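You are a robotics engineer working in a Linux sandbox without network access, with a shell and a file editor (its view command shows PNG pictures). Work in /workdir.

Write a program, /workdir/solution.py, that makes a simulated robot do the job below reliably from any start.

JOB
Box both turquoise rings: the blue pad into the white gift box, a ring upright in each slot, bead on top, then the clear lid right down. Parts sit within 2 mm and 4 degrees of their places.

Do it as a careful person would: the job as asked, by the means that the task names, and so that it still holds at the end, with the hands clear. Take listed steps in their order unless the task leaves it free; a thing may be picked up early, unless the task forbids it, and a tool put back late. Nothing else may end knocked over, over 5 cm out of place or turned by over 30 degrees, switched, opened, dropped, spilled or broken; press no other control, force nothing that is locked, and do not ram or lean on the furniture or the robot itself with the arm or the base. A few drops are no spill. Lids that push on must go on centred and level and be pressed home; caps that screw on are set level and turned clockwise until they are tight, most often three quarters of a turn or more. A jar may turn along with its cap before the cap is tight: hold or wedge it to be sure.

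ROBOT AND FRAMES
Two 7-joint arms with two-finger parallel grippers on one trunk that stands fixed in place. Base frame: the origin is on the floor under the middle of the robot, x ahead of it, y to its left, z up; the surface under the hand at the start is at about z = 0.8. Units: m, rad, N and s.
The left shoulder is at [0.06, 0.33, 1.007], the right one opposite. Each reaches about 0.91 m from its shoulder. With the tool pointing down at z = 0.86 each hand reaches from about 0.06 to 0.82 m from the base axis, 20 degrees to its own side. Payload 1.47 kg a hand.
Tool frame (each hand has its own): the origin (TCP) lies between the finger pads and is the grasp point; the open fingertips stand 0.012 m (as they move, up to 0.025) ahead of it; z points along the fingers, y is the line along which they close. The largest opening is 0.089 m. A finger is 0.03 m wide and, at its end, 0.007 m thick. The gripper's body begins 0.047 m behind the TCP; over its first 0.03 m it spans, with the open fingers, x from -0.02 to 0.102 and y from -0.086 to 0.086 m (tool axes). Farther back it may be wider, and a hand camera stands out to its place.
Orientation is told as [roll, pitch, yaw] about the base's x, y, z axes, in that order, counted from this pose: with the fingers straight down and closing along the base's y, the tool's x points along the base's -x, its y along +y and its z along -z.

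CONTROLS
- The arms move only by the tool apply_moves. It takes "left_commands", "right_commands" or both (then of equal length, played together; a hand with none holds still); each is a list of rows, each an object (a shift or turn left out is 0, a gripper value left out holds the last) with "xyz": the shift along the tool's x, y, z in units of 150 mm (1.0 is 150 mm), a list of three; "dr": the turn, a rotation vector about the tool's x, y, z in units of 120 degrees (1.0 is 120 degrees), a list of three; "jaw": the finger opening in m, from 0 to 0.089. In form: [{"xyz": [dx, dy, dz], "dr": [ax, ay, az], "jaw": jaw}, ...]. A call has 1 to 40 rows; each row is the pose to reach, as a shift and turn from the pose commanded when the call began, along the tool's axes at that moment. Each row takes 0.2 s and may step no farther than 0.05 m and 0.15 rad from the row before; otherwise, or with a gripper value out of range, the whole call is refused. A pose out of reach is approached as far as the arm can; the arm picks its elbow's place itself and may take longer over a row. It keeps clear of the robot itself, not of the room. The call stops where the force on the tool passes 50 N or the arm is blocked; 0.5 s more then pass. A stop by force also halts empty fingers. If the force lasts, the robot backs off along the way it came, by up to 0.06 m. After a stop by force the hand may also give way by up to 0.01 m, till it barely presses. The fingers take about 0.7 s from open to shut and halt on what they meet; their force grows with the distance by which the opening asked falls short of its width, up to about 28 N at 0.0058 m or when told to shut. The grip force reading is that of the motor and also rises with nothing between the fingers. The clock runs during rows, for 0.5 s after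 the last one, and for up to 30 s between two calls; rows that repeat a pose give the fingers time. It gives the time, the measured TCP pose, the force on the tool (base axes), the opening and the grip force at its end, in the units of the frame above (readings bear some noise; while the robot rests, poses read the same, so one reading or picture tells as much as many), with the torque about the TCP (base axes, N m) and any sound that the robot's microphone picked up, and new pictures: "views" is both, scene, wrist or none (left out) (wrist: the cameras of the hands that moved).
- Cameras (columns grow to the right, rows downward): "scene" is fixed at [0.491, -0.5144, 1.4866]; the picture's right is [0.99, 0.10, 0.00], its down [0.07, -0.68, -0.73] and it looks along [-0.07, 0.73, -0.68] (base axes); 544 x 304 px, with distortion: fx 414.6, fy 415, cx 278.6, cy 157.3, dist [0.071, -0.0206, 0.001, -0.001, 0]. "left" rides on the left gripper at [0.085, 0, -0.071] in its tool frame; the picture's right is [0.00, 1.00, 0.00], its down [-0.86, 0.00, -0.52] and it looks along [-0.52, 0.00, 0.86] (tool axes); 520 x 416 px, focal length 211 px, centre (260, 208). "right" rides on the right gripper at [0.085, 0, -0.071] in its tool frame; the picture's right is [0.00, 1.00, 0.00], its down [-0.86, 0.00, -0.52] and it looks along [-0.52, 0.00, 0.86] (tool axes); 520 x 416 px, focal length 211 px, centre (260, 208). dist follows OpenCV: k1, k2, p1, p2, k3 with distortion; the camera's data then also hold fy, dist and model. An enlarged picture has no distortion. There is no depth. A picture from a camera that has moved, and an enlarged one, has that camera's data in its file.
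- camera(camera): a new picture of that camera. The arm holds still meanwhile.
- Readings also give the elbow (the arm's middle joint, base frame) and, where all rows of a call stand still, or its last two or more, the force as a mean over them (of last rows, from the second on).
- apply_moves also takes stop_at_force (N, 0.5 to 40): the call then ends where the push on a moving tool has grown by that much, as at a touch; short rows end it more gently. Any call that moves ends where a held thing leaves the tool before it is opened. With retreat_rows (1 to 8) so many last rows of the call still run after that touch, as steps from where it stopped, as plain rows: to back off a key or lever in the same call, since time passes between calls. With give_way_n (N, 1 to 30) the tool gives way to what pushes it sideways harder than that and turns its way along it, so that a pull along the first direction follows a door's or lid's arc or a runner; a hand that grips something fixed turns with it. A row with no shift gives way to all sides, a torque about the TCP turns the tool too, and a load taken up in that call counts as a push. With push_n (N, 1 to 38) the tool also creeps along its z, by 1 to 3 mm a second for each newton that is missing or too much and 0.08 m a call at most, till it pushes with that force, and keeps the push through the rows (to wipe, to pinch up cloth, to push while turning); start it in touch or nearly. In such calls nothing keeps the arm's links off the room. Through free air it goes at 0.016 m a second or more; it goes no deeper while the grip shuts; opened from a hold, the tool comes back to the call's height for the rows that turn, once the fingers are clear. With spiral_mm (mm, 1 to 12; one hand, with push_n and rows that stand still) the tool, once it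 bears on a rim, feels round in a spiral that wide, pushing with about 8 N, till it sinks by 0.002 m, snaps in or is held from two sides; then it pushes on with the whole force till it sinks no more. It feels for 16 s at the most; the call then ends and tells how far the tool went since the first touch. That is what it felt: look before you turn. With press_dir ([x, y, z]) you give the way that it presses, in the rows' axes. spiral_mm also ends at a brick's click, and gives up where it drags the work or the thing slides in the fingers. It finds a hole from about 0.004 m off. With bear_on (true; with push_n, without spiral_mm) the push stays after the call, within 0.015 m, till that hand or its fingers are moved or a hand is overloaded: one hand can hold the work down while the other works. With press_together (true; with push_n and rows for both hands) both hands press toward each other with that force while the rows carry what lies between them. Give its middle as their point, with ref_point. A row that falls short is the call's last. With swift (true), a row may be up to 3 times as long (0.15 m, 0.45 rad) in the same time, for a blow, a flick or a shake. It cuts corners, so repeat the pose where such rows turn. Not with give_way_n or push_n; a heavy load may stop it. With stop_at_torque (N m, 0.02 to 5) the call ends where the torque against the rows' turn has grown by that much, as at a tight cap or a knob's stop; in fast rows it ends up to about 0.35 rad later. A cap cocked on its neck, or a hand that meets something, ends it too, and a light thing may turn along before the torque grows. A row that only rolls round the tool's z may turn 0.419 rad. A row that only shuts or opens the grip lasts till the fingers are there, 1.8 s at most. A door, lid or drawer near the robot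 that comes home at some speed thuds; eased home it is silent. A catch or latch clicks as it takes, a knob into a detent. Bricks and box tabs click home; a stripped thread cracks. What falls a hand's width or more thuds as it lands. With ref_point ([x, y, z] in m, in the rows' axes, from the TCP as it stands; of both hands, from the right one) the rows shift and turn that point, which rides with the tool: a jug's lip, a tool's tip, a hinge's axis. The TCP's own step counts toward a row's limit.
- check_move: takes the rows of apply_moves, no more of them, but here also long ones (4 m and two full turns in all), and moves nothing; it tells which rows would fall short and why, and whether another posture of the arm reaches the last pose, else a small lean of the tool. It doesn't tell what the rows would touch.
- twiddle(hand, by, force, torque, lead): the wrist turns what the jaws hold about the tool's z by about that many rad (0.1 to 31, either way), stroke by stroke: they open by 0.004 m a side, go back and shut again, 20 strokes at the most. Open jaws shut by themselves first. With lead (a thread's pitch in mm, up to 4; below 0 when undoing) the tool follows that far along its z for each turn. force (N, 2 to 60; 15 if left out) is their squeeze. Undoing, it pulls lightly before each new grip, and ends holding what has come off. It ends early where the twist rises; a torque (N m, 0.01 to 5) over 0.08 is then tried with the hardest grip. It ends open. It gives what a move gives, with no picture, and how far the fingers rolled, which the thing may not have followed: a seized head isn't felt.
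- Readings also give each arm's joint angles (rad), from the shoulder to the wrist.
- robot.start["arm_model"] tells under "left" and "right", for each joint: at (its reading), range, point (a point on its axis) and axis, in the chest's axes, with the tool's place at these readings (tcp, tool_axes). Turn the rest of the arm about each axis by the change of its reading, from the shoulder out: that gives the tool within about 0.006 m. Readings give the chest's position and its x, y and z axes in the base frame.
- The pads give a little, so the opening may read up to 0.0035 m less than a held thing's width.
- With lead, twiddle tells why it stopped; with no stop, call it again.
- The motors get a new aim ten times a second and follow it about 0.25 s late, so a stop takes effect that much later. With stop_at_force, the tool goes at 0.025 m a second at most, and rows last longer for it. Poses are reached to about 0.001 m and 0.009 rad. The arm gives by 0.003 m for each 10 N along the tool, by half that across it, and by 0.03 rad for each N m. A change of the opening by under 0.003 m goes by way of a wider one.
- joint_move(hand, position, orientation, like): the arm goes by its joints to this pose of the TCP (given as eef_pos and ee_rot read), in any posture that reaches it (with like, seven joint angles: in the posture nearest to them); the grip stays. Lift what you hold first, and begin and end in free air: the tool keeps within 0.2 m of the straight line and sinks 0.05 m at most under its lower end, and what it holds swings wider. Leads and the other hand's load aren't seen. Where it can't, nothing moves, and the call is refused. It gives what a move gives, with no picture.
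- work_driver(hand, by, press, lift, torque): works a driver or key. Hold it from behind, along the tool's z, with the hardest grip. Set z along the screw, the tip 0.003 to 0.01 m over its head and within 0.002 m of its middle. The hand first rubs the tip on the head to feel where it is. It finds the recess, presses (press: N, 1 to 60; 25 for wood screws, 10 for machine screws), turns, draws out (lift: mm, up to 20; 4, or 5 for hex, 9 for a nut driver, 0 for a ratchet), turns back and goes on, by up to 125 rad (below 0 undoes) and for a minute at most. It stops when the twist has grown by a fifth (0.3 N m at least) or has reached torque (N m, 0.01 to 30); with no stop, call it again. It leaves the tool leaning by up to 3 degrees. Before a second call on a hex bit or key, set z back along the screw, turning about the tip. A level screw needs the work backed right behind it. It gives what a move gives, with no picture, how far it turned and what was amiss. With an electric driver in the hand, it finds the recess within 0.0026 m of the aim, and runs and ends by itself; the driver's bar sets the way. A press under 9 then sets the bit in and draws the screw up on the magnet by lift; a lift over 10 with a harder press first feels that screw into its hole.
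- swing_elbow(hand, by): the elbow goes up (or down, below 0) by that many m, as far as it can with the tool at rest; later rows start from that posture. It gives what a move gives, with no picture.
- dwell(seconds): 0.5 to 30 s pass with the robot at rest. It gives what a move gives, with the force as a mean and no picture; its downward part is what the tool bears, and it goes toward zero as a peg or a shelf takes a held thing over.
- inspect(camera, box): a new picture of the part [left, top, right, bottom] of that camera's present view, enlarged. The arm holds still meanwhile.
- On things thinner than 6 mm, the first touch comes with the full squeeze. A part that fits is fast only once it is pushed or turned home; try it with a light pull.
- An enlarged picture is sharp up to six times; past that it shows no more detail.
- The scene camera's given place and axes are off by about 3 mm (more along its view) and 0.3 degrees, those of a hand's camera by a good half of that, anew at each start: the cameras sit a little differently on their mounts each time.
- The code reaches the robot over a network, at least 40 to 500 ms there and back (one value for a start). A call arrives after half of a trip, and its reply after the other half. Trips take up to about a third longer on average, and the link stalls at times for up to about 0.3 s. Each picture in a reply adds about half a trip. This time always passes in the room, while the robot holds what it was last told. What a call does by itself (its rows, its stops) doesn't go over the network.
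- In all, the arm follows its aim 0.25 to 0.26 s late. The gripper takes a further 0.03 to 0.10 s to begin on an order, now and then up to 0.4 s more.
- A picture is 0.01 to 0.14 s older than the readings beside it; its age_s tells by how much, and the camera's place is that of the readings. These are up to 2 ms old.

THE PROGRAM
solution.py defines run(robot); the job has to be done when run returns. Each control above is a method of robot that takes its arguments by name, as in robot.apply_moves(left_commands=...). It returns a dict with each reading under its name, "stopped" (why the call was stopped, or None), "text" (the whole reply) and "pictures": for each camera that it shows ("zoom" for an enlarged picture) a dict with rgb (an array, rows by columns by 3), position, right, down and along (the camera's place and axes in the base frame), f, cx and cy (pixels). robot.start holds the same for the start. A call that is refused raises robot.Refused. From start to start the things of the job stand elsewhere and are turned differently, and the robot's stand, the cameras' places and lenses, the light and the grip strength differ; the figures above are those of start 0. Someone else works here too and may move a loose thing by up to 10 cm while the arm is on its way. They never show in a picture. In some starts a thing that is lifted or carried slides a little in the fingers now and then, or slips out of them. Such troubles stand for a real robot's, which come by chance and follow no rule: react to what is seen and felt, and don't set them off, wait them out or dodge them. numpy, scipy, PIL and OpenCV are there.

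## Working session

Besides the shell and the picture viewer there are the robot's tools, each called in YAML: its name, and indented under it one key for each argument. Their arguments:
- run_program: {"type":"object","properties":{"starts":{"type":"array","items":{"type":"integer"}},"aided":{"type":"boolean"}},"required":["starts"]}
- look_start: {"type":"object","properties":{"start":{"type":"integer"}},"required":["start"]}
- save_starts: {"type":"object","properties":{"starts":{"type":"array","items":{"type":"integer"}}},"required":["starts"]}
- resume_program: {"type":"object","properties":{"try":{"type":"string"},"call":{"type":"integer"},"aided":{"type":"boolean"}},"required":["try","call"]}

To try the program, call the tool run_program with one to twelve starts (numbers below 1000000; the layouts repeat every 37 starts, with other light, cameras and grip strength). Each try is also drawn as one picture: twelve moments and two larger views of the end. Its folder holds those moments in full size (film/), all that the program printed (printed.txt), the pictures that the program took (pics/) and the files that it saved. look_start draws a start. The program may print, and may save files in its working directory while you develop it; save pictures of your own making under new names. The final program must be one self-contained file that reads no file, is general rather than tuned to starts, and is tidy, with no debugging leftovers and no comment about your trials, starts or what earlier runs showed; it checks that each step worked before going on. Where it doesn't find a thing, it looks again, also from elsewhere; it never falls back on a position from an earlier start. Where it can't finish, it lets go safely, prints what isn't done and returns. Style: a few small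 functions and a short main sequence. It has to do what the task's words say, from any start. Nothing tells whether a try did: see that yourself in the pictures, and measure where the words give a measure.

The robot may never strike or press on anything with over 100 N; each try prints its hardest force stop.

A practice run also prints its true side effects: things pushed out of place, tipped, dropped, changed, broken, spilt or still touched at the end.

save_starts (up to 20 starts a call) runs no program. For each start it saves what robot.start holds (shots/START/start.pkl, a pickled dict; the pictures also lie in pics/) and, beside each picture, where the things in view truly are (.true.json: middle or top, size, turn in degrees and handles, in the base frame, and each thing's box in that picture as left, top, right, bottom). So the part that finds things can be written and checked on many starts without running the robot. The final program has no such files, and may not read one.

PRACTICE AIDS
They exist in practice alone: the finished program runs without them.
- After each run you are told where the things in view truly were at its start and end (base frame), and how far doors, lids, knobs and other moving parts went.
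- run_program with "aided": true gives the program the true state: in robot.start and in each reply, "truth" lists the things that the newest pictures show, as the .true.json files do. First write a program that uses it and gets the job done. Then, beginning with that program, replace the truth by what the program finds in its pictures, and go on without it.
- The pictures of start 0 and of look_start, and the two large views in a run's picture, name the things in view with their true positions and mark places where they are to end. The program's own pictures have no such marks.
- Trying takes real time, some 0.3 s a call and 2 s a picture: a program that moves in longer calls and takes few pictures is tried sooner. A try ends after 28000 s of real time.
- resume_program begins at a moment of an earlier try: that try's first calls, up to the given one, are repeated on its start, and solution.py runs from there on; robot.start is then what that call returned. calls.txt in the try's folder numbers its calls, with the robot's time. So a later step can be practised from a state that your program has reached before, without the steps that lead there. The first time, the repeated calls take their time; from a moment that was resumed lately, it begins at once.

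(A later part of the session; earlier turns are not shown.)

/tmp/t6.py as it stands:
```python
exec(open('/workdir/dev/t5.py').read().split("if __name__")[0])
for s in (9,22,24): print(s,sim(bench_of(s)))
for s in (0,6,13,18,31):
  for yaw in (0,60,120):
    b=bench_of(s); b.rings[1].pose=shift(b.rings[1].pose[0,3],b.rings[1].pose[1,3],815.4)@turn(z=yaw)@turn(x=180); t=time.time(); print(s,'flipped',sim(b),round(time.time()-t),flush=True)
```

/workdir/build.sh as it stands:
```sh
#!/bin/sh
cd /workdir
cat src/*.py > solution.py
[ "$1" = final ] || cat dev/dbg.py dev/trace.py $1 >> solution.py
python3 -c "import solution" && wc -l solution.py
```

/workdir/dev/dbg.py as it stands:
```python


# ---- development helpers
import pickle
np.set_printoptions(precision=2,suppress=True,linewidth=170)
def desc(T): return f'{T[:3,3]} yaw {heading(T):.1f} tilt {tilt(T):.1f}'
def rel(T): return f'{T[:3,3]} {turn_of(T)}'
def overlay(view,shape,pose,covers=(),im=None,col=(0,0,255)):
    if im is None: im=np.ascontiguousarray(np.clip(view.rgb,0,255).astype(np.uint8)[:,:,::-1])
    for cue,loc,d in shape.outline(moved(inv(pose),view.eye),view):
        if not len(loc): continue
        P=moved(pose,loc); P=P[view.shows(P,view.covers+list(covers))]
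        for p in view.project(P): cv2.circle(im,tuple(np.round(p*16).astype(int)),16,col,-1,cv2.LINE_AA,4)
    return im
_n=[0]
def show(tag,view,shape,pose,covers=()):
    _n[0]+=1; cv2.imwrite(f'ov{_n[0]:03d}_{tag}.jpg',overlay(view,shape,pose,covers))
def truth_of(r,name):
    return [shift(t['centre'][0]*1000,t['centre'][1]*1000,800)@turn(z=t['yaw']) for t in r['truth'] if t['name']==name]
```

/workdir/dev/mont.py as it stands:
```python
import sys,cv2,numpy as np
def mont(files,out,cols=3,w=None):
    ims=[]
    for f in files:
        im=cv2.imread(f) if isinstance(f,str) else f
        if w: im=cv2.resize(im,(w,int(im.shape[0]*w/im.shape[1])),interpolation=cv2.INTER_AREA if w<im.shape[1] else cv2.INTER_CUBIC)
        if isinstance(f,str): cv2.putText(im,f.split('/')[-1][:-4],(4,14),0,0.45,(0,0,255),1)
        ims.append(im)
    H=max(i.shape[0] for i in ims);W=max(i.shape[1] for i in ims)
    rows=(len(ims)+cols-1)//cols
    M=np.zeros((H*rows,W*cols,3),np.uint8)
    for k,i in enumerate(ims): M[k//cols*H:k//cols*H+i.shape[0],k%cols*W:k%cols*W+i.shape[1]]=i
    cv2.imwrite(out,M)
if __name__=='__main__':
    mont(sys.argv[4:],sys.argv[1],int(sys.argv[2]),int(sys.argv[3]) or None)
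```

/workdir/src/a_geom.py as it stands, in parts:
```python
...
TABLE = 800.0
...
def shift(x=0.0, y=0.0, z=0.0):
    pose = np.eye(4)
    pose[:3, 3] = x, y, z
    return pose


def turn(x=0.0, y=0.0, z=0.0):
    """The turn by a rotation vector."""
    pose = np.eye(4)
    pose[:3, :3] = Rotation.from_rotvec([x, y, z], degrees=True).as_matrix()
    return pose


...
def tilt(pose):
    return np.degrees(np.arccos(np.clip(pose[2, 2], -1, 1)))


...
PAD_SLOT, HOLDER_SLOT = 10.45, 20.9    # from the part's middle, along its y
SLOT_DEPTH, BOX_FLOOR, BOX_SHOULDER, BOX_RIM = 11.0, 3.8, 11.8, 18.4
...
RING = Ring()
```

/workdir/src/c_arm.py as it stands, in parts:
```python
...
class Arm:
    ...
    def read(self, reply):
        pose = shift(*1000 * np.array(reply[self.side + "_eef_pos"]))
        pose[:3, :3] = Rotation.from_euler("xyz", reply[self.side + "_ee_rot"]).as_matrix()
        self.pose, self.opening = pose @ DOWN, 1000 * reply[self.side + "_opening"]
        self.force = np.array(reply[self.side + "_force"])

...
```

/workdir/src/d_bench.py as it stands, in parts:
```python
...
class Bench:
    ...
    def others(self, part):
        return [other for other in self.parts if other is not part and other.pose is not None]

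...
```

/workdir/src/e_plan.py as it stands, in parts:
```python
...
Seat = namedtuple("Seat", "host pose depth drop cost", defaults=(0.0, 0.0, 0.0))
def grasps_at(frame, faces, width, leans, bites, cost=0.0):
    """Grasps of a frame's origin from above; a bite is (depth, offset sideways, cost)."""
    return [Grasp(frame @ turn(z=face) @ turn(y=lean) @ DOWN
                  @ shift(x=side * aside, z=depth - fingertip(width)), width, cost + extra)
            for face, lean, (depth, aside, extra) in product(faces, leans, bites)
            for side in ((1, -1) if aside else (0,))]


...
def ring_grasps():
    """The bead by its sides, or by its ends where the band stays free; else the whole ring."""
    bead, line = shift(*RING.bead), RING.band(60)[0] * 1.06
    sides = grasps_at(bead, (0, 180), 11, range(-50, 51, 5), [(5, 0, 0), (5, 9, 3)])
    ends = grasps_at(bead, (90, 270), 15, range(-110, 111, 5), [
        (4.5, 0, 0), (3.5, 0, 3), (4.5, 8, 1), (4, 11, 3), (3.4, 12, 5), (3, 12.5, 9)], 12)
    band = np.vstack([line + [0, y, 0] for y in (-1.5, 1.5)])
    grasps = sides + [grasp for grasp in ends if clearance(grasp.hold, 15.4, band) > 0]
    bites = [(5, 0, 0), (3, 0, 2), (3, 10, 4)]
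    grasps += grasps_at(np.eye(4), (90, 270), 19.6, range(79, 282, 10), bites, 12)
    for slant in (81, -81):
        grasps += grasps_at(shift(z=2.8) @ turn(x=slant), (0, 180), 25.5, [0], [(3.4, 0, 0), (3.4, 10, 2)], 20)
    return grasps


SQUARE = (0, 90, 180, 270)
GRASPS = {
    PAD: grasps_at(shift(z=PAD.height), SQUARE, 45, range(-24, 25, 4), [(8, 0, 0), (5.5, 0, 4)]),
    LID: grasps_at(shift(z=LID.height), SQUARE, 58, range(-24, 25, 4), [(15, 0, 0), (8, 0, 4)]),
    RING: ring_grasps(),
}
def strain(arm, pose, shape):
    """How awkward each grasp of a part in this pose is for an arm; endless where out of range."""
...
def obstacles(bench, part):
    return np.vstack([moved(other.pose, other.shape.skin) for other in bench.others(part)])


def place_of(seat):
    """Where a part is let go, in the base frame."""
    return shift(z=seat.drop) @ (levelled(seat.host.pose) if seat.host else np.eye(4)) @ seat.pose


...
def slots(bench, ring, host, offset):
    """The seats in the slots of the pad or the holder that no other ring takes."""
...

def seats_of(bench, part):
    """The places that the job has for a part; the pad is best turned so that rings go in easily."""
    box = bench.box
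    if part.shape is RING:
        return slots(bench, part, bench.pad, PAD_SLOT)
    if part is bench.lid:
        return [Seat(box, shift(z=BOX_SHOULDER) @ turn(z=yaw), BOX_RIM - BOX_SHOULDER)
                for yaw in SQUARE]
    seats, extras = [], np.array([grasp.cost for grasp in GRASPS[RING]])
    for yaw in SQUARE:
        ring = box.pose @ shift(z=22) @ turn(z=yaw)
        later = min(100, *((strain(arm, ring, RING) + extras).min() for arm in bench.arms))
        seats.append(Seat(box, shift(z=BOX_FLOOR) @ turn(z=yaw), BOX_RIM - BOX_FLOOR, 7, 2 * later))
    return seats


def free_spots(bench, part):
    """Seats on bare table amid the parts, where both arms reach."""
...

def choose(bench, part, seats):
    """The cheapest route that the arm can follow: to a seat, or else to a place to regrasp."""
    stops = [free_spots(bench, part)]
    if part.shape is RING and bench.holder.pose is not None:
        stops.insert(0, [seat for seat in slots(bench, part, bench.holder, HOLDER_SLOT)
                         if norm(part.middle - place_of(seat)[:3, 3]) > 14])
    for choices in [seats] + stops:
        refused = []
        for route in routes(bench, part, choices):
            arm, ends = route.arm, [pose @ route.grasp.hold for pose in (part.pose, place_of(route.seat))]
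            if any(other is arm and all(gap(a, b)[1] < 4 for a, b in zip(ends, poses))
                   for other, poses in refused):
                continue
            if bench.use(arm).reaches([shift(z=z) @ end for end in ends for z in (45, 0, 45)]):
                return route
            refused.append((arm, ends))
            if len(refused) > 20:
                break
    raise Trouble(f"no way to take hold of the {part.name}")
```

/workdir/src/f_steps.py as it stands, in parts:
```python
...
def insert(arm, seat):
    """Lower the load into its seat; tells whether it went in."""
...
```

```bash
cd /workdir && python3 - <<'E'
def sub(f,a,b):
    s=open(f).read(); assert s.count(a)==1,(f,a,s.count(a)); open(f,'w').write(s.replace(a,b))
P='src/e_plan.py'
sub(P,'''    grasps += grasps_at(np.eye(4), (90, 270), 19.6, range(79, 282, 10), bites, 12)
''','''    leans = [side * lean for side in (1, -1) for lean in (81, 91, 130, 135, 140, 145)]
    grasps += grasps_at(np.eye(4), (90, 270), 19.6, leans, bites, 12)
''')
sub(P,'bites = [(5, 0, 0), (3, 0, 2), (3, 10, 4)]','bites = [(5, 0, 0), (3, 0, 2), (3, 5, 3), (3, 10, 4)]')
s=open(P).read()
i,j=s.index('def seats_of'),s.index('def choose')
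s=s[:i]+'''def effort(bench, poses):
    """The least strain with which one grasp can hold a ring in all of these poses."""
    extras = np.array([grasp.cost for grasp in GRASPS[RING]])
    return min(150, *((extras + sum(strain(arm, pose, RING) for pose in poses)).min()
                      for arm in bench.arms))


def seats_of(bench, part):
    """The places that the job has for a part; the pad is best turned so that rings go in easily."""
    box = bench.box
    if part.shape is RING:
        return slots(bench, part, bench.pad, PAD_SLOT)
    if part is bench.lid:
        return [Seat(box, shift(z=BOX_SHOULDER) @ turn(z=yaw), BOX_RIM - BOX_SHOULDER)
                for yaw in SQUARE]
    return [Seat(box, shift(z=BOX_FLOOR) @ turn(z=yaw), BOX_RIM - BOX_FLOOR, 7,
                 2 * effort(bench, [box.pose @ shift(z=22) @ turn(z=yaw)])) for yaw in SQUARE]


def free_seats(bench, part):
    """Seats on bare table amid the parts; a ring is best laid so that it can be stood up next."""
    points = obstacles(bench, None)
    x, y, _ = np.median([other.middle for other in bench.others(part)], axis=0)
    spots = np.array(list(product(np.arange(-60, 91, 15) + min(x, 580), np.arange(-120, 121, 15) + y)))
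    rooms = np.array([norm(points[:, :2] - spot, axis=1).min() for spot in spots])
    fares = np.minimum(rooms, part.shape.radius + 35) - 0.1 * norm(spots - (540, 0), axis=1)
    spots = [shift(*spots[fares.argmax()], TABLE) @ turn(z=yaw) for yaw in range(0, 360, 30)]
    if part.shape is not RING:
        return [Seat(None, spot) for spot in spots[:4]]
    seats = [Seat(None, spot @ shift(z=9.8)) for spot in spots[::3]] * bool(tilt(part.pose) < 55)
    for spot, side in product(spots, (1, -1)):
        lying = spot @ shift(z=3.5) @ turn(x=81 * side)
        later = min(effort(bench, [lying, spot @ shift(z=17) @ turn(z=yaw)]) for yaw in SQUARE)
        seats += [Seat(None, lying, cost=10 + later),    # from the bead's edge it lies down
                  Seat(None, spot @ shift(z=8.7) @ turn(x=105 * side), drop=2, cost=30 + later)]
    return seats


'''+s[j:]
open(P,'w').write(s)
sub(P,'''    stops = [free_spots(bench, part)]
    if part.shape is RING and bench.holder.pose is not None:
        stops.insert(0, [seat for seat in slots(bench, part, bench.holder, HOLDER_SLOT)
                         if norm(part.middle - place_of(seat)[:3, 3]) > 14])
    for choices in [seats] + stops:
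        refused = []
''','''    holder = []
    if part.shape is RING and bench.holder.pose is not None:
        holder = [seat for seat in slots(bench, part, bench.holder, HOLDER_SLOT)
                  if norm(part.middle - place_of(seat)[:3, 3]) > 14]
    for choices in seats, holder, free_seats(bench, part):
        refused = []
''')
E
python3 /tmp/t6.py
```

```text
9 pad>box:rw45c3l4/4 fir>rin:rw15c56l51/30 fir>pad:rw11c1l0/0 sec>pad:rw15c14l0/0 lid>box:rw58c1l0/0
22 pad>box:lw45c3l4/4 fir>pad:lw11c3l5/5 sec>tab:lw20c16l0/0 sec>rin:lw15c55l51/30 sec>pad:lw15c17l10/10 lid>box:lw58c3l4/4
24 pad>box:rw45c4l4/4 fir>pad:rw11c4l5/5 sec>tab:rw20c21l0/0 sec>rin:rw15c55l51/30 sec>pad:rw15c17l10/10 lid>box:rw58c4l4/4
0 flipped pad>box:lw45c1l0/0 fir>pad:lw11c0l0/0 sec>tab:lw20c29l50/25 sec>rin:lw15c55l51/30 sec>pad:lw15c14l0/0 lid>box:rw58c4l8/8 27
0 flipped pad>box:lw45c1l0/0 fir>pad:lw11c0l0/0 sec>tab:rw20c30l50/25 sec>rin:rw15c55l51/30 sec>pad:lw15c14l0/0 lid>box:rw58c4l8/8 29
0 flipped pad>box:lw45c1l0/0 fir>pad:lw11c0l0/0 sec>tab:lw20c30l50/25 sec>rin:lw15c55l51/30 sec>pad:lw15c14l0/0 lid>box:rw58c4l8/8 28
6 flipped pad>box:lw45c7l8/8 fir>pad:lw11c7l10/10 sec>tab:lw20c29l50/25 sec>rin:lw15c55l51/30 sec>pad:lw11c20l10/10 lid>box:rw58c12l24/24 10
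6 flipped pad>box:lw45c7l8/8 fir>pad:lw11c7l10/10 sec>tab:lw20c30l50/25 sec>rin:lw15c55l51/30 sec>pad:lw11c20l10/10 lid>box:rw58c12l24/24 10
6 flipped pad>box:lw45c7l8/8 fir>pad:lw11c7l10/10 sec>tab:rw20c30l50/25 sec>rin:rw15c55l51/30 sec>pad:lw11c20l10/10 lid>box:rw58c12l24/24 9
13 flipped pad>box:rw45c8l8/8 fir>pad:rw11c6l10/10 sec>tab:rw20c32l50/25 sec>rin:rw15c55l51/30 sec>pad:rw15c21l15/15 lid>box:rw58c7l12/12 14
13 flipped pad>box:rw45c8l8/8 fir>pad:rw11c6l10/10 sec>tab:lw20c33l50/25 sec>rin:rw15c55l51/30 sec>pad:rw15c21l15/15 lid>box:rw58c7l12/12 14
13 flipped pad>box:rw45c8l8/8 fir>pad:rw11c6l10/10 sec>tab:rw20c30l50/25 sec>rin:rw15c55l51/30 sec>pad:rw15c21l15/15 lid>box:rw58c7l12/12 14
18 flipped pad>box:lw45c11l8/8 fir>pad:lw11c8l10/10 sec>tab:rw20c29l50/25 sec>rin:rw15c55l51/30 sec>pad:lw11c25l15/15 lid>box:rw58c11l24/24 11
18 flipped pad>box:lw45c11l8/8 fir>pad:lw11c8l10/10 sec>tab:lw20c30l50/25 sec>rin:lw15c55l51/30 sec>pad:lw11c25l15/15 lid>box:rw58c11l24/24 11
18 flipped pad>box:lw45c11l8/8 fir>pad:lw11c8l10/10 sec>tab:rw20c30l50/25 sec>rin:rw15c55l51/30 sec>pad:lw11c25l15/15 lid>box:rw58c11l24/24 11
31 flipped pad>box:rw45c13l16/16 fir>pad:rw11c12l10/10 sec>tab:rw20c29l50/25 sec>rin:rw15c55l51/30 sec>pad:rw15c21l15/15 lid>box:rw58c7l12/12 18
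31 flipped pad>box:rw45c13l16/16 fir>pad:rw11c12l10/10 sec>tab:lw20c31l50/25 sec>rin:lw15c55l51/30 sec>pad:rw15c21l15/15 lid>box:rw58c7l12/12 19
31 flipped pad>box:rw45c13l16/16 fir>pad:rw11c12l10/10 sec>tab:rw20c30l50/25 sec>rin:rw15c55l51/30 sec>pad:rw15c21l15/15 lid>box:rw58c7l12/12 19
```

```bash
cd /workdir && ./build.sh
```

```text
1267 solution.py
```

run_program:
  starts: [0,9]

```text
start 0: the program ran to its end; ended at 293 s after 144 calls; force stops 0; side effects: none; picture: runs/014_start0/film.png
truly, at the start (base frame, m): gift box middle [0.605, 0.083, 0.809], turned 157.0 degrees; slotted pad middle [0.649, 0.195, 0.81], turned 29.0 degrees; turquoise ring middle [0.509, -0.08, 0.813], turned 36.0 degrees; turquoise ring middle [0.481, 0.007, 0.813], turned -51.0 degrees; clear lid middle [0.648, -0.022, 0.817], turned 7.0 degrees; ring holder middle [0.47, 0.083, 0.809], turned -90.0 degrees; drying cloth middle [0.551, 0.353, 0.801]; side nippers middle [0.477, -0.294, 0.806], turned 92.0 degrees; lamp shade middle [0.617, -0.393, 1.149], turned to 0.0 degrees (shut -40.0, open 40.0); side nippers handle middle [0.514, -0.299, 0.806], turned to 25.0 degrees (shut 25.0, open 0.0)
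truly, at the end (base frame, m): gift box middle [0.605, 0.083, 0.809], turned 157.0 degrees; slotted pad middle [0.605, 0.083, 0.814], turned 67.0 degrees; turquoise ring middle [0.615, 0.078, 0.826], turned 67.0 degrees; turquoise ring middle [0.595, 0.087, 0.826], turned -113.0 degrees; clear lid middle [0.605, 0.083, 0.829], turned -23.0 degrees; side nippers middle [0.477, -0.294, 0.806], turned 92.0 degrees; side nippers handle middle [0.514, -0.299, 0.806], turned to 25.0 degrees (shut 25.0, open 0.0); lamp shade middle [0.617, -0.393, 1.149], turned to 0.0 degrees (shut -40.0, open 40.0); drying cloth middle [0.551, 0.353, 0.801]; ring holder middle [0.47, 0.083, 0.809], turned -90.0 degrees; crimping pliers middle [0.548, -0.488, 0.805], turned 10.0 degrees; crimping pliers handle middle [0.547, -0.517, 0.805], turned to 15.8 degrees (shut 16.0, open 0.0); round-nose pliers handle middle [0.674, -0.299, 0.806], turned to 18.3 degrees (shut 18.0, open 0.0); flat-nose pliers middle [0.689, -0.382, 0.805], turned -6.0 degrees; flat-nose pliers handle middle [0.676, -0.413, 0.806], turned to 13.4 degrees (shut 13.0, open 0.0); round-nose pliers middle [0.704, -0.274, 0.805], turned -32.0 degrees
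truly, parts that move: lamp shade turns from -40 (shut) to 40 (open) degrees: 0 at the start, 0 to 0 on the way, 0 at the end; side nippers handle turns from 25 (shut) to 0 (open) degrees: 25 at the start, 25 to 25 on the way, 25 at the end; round-nose pliers handle turns from 18 (shut) to 0 (open) degrees: 18.3 at the start, 18.3 to 18.3 on the way, 18.3 at the end; crimping pliers handle turns from 16 (shut) to 0 (open) degrees: 15.8 at the start, 15.8 to 15.8 on the way, 15.8 at the end; flat-nose pliers handle turns from 13 (shut) to 0 (open) degrees: 13.4 at the start, 13.4 to 13.4 on the way, 13.4 at the end
  feel [0.04 0.09 0.91] F [0.3 0.1 0.7] 
[154]    settle [ 0.04 -0.11  0.21] 0.15
[158]    feel [0.04 0.29 1.91] F [0.1 0.1 1.4] stop
[161] SEATED pad [-0.48  0.58  0.27] [0.07 0.06 0.02]
[167]   fit pad [604.77  82.42 804.01] yaw 67.4 tilt 0.0 q 0.91 2 0.2s
[167]   fit ring [595.27  86.36 822.53] yaw 69.9 tilt 0.0 [595.27  86.36 835.33] q 0.9 2.0s
[167] SEATED first ring [-0.01 -0.17  0.23] [-0.  -0.   2.5]
[167] ROUTE second ring left to pad cost 14.2 w 15 gc 12 open 23 ['(tw167 ln0 st538)', '(tw181 ln0 st541)'] 5.5s
[185]    feel [-0.12 -0.25 -0.21] F [ 0.6  0.2 -0.5] 
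[185]    settle [-0.12 -0.25 -0.21] 0.12
[186]    feel [-0.02 -0.35 -0.01] F [-0.1  0.1  0.9] 
[188]  took second ring 15.100000000000001
[192]   in hand [ 0.06 -0.04  0.01] [ 0.02 -0.01  0.01] q 0.9 open 15.100000000000001
[192]   fit pad [604.48  82.83 802.99] yaw 67.1 tilt 0.6 q 0.85 1 0.9s
[198]    feel [ 0.12 -0.29 -0.44] F [-0.6  1.1  0.1] 
[199]    settle [-0.08 -0.29  0.16] 0.16
[203]    feel [ 0.22 -0.19  2.96] F [-0.2  0.5  0.5] stop
[206] SEATED pad [-0.23  1.03 -1.08] [ 0.3  -0.52 -0.29]
[212]   fit pad [604.46  82.58 803.88] yaw 67.4 tilt 0.2 q 0.91 2 0.2s
[212]   fit ring [595.03  86.55 822.48] yaw 67.6 tilt 0.0 [595.03  86.55 835.28] q 0.99 2.1s
[212] SEATED first ring [ 0.05 -0.22  0.3 ] [ 0.   -0.    0.14]
[220]   fit pad [604.58  82.83 803.7 ] yaw 67.5 tilt 0.4 q 0.91 2 0.2s
[220]   fit ring [614.15  78.45 822.17] yaw 67.4 tilt 0.0 [614.15  78.45 834.97] q 0.89 2.0s
[220] SEATED second ring [-0.39 -0.07  0.16] [ 0.   -0.   -0.09]
[228]   fit lid [648.48 -21.75 799.81] yaw 7.2 tilt 0.2 q 0.94 2 1.0s
[239] ROUTE lid right to box cost 4.1 w 58 gc 0.0 open 66 ['(tw110 ln8 st582)', '(tw149 ln8 st583)'] 0.9s
[243]   fit lid [648.58 -21.74 799.74] yaw 7.1 tilt 0.2 q 0.93 1 0.1s
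[248]    feel [ 0.52 -0.04 -0.92] F [-0.1  0.2 -0.3] 
[249]    settle [ 0.52 -0.04 -0.02] 0.1
[251]    feel [ 0.42  0.06 -1.12] F [-0.4 -0.2 -0.4] 
[253]  took lid 58.1
[257]   in hand [0.04 0.16 0.09] [ 0.05 -0.13 -0.16] q 0.97 open 58.1
[257]   fit box [605.04  83.15 800.33] yaw 67.4 tilt 0.0 q 0.96 1 0.1s
[262]    feel [ 0.45  0.07 -0.4 ] F [ 0.3 -0.3 -0.7] 
[265]    settle [ 0.35  0.07 -0.1 ] 0.19
[268]    feel [-0.15  0.07  1.6 ] F [0.1 0.4 0.1] stop
[270]    feel [0.4 0.3 4.8] F [-1.7 -0.2  6.6] 
[286]   fit box [605.38  82.77 800.31] yaw 67.3 tilt 0.0 q 0.79 2 1.0s
[286]   fit lid [605.55  83.13 811.74] yaw -22.7 tilt 0.3 q 0.98 2 0.1s
[286] SEATED lid [ 0.02  0.39 -0.37] [-0.01 -0.3  -0.04]
done

start 9: the program ran to its end; ended at 1990 s after 925 calls; force stops 0; side effects: none; picture: runs/014_start9/film.png
truly, at the start (base frame, m): gift box middle [0.584, -0.171, 0.809], turned -68.0 degrees; slotted pad middle [0.655, -0.012, 0.81], turned 12.0 degrees; turquoise ring middle [0.424, -0.16, 0.804], turned -4.0 degrees; turquoise ring middle [0.495, -0.093, 0.82], turned -109.0 degrees; clear lid middle [0.542, -0.281, 0.817], turned 112.0 degrees; ring holder middle [0.475, -0.086, 0.809], turned -109.0 degrees; side nippers middle [0.476, -0.494, 0.806], turned 92.0 degrees; side nippers handle middle [0.514, -0.499, 0.806], turned to 25.0 degrees (shut 25.0, open 0.0); lamp shade middle [0.617, -0.593, 1.149], turned to 0.0 degrees (shut -40.0, open 40.0); drying cloth middle [0.551, 0.153, 0.801]
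truly, at the end (base frame, m): gift box middle [0.585, -0.171, 0.809], turned -67.0 degrees; slotted pad middle [0.585, -0.171, 0.814], turned -67.0 degrees; turquoise ring middle [0.424, -0.162, 0.804], turned -6.0 degrees; turquoise ring middle [0.665, -0.119, 0.804], turned 148.0 degrees; clear lid middle [0.542, -0.281, 0.817], turned 112.0 degrees; side nippers middle [0.476, -0.494, 0.806], turned 92.0 degrees; ring holder middle [0.459, -0.077, 0.809], turned -120.0 degrees; drying cloth middle [0.551, 0.153, 0.801]; side nippers handle middle [0.514, -0.499, 0.806], turned to 25.0 degrees (shut 25.0, open 0.0); lamp shade middle [0.617, -0.593, 1.149], turned to 0.0 degrees (shut -40.0, open 40.0); round-nose pliers handle middle [0.674, -0.5, 0.806], turned to 18.3 degrees (shut 18.0, open 0.0); round-nose pliers middle [0.704, -0.474, 0.805], turned -32.0 degrees
truly, parts that move: side nippers handle turns from 25 (shut) to 0 (open) degrees: 25 at the start, 25 to 25 on the way, 25 at the end; lamp shade turns from -40 (shut) to 40 (open) degrees: 0 at the start, 0 to 0 on the way, 0 at the end; round-nose pliers handle turns from 18 (shut) to 0 (open) degrees: 18.3 at the start, 18.3 to 18.3 on the way, 18.3 at the end
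0.78 2 1.9s
[1817]   fit ring [ 590.45 -168.02  823.53] yaw 107.9 tilt 0.0 [ 590.45 -168.02  836.33] q 0.8 2.1s
[1817] NOT SEATED first ring [-0.34  1.05  0.2 ] [ 0.  -0.  -4.6]
[1817] ROUTE first ring right to pad cost 0.4 w 11 gc 0.0 open 19 ['(tw89 ln0 st488)', '(tw84 ln0 st489)'] 12.7s
[1843]    feel [-0.47 -0.18  1.1 ] F [ 0.4 -0.9  0.8] 
[1849]    settle [-0.17  0.12  0.1 ] 0.1
[1850]    feel [ 0.43 -0.88 -0.3 ] F [0.  0.2 1.2] 
[1852]  took first ring 11.1
[1856]   in hand [ 0.32 -0.36 -0.3 ] [-0.16  0.06 -0.02] q 0.82 open 11.1
[1856]   fit pad [ 582.86 -171.23  804.47] yaw -67.3 tilt 0.9 q 0.94 1 0.1s
[1862]    feel [-0.83 -0.02  0.34] F [ 0.2  0.2 -0.3] 
[1866]    settle [-0.13  0.28  0.14] 0.18
[1868]    feel [-0.03  0.08 13.04] F [-0.3  0.3  1.4] stop
[1872]   in hand [ 0.04 -0.07 -0.01] [-0.1   0.02  0.  ] q 0.86 open 11.1
[1872]   fit pad [ 583.05 -171.18  804.46] yaw -67.2 tilt 0.5 q 0.98 1 0.1s
[1878]    feel [ 0.09  0.35 -0.06] F [ 0.9 -0.4  0.2] 
[1887]    settle [0.09 0.35 0.34] 0.15
[1889]    feel [ 0.39  0.65 13.04] F [-0.4  0.1  0. ] stop
[1893]   in hand [ 0.02 -0.06  0.02] [-0.15  0.01 -0.  ] q 0.8 open 11.1
[1893]   fit pad [ 583.02 -171.12  804.5 ] yaw -67.0 tilt 0.4 q 0.99 1 0.1s
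[1899]    feel [-0.2  -0.81 -0.27] F [-0.3  0.4 -1.3] 
[1901]    settle [ 0.2  -0.31  0.23] 0.36
[1903]    feel [ 0.3  -0.21 13.23] F [-0.3 -0.1  0. ] stop
[1906]   in hand [ 0.   -0.05  0.03] [-0.11  0.01 -0.03] q 0.82 open 11.1
[1906]   fit pad [ 583.07 -170.82  804.28] yaw -67.1 tilt 0.4 q 0.97 1 0.1s
[1913]    feel [-1.48 -0.5  -0.52] F [ 0.  -0.6 -0.3] 
[1916]    settle [-0.18  0.1  -0.32] 0.29
[1918]    feel [ 0.32 -0.6  13.08] F [ 1.1 -0.8  1. ] stop
[1922]   in hand [ 0.02 -0.08  0.02] [-0.05  0.01 -0.02] q 0.83 open 10.8
[1922]   fit pad [ 583.57 -170.96  804.63] yaw -67.0 tilt 0.3 q 0.97 1 0.1s
[1928]    feel [ 0.86 -0.62 -0.74] F [-0.1  0.1  0.1] 
[1930]    settle [-0.04  0.18 -0.64] 0.3
[1932]    feel [ 0.36  0.18 12.96] F [ 0.2 -0.5  0.6] stop
[1935]   in hand [ 0.02 -0.07  0.01] [-0.13  0.01 -0.05] q 0.8 open 10.8
[1935]   fit pad [ 583.38 -170.75  804.32] yaw -67.0 tilt 0.6 q 0.96 1 0.1s
[1941]    feel [-0.36 -0.71 -0.02] F [-0.3 -0.2  0.5] 
[1947]    settle [ 0.04 -0.41 -0.32] 0.27
[1949]    feel [-0.06  0.29 12.08] F [ 0.  -0.9  0. ] stop
trouble: the first ring would not go into its place
[1957]    feel [ 0.11 -0.64  0.79] F [0.5 0.4 0.7] 
[1973]    settle [0.41 0.06 0.09] 0.36
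[1975]    feel [ 0.31 -0.64 12.69] F [-0.3  0.2  0.8] stop
```

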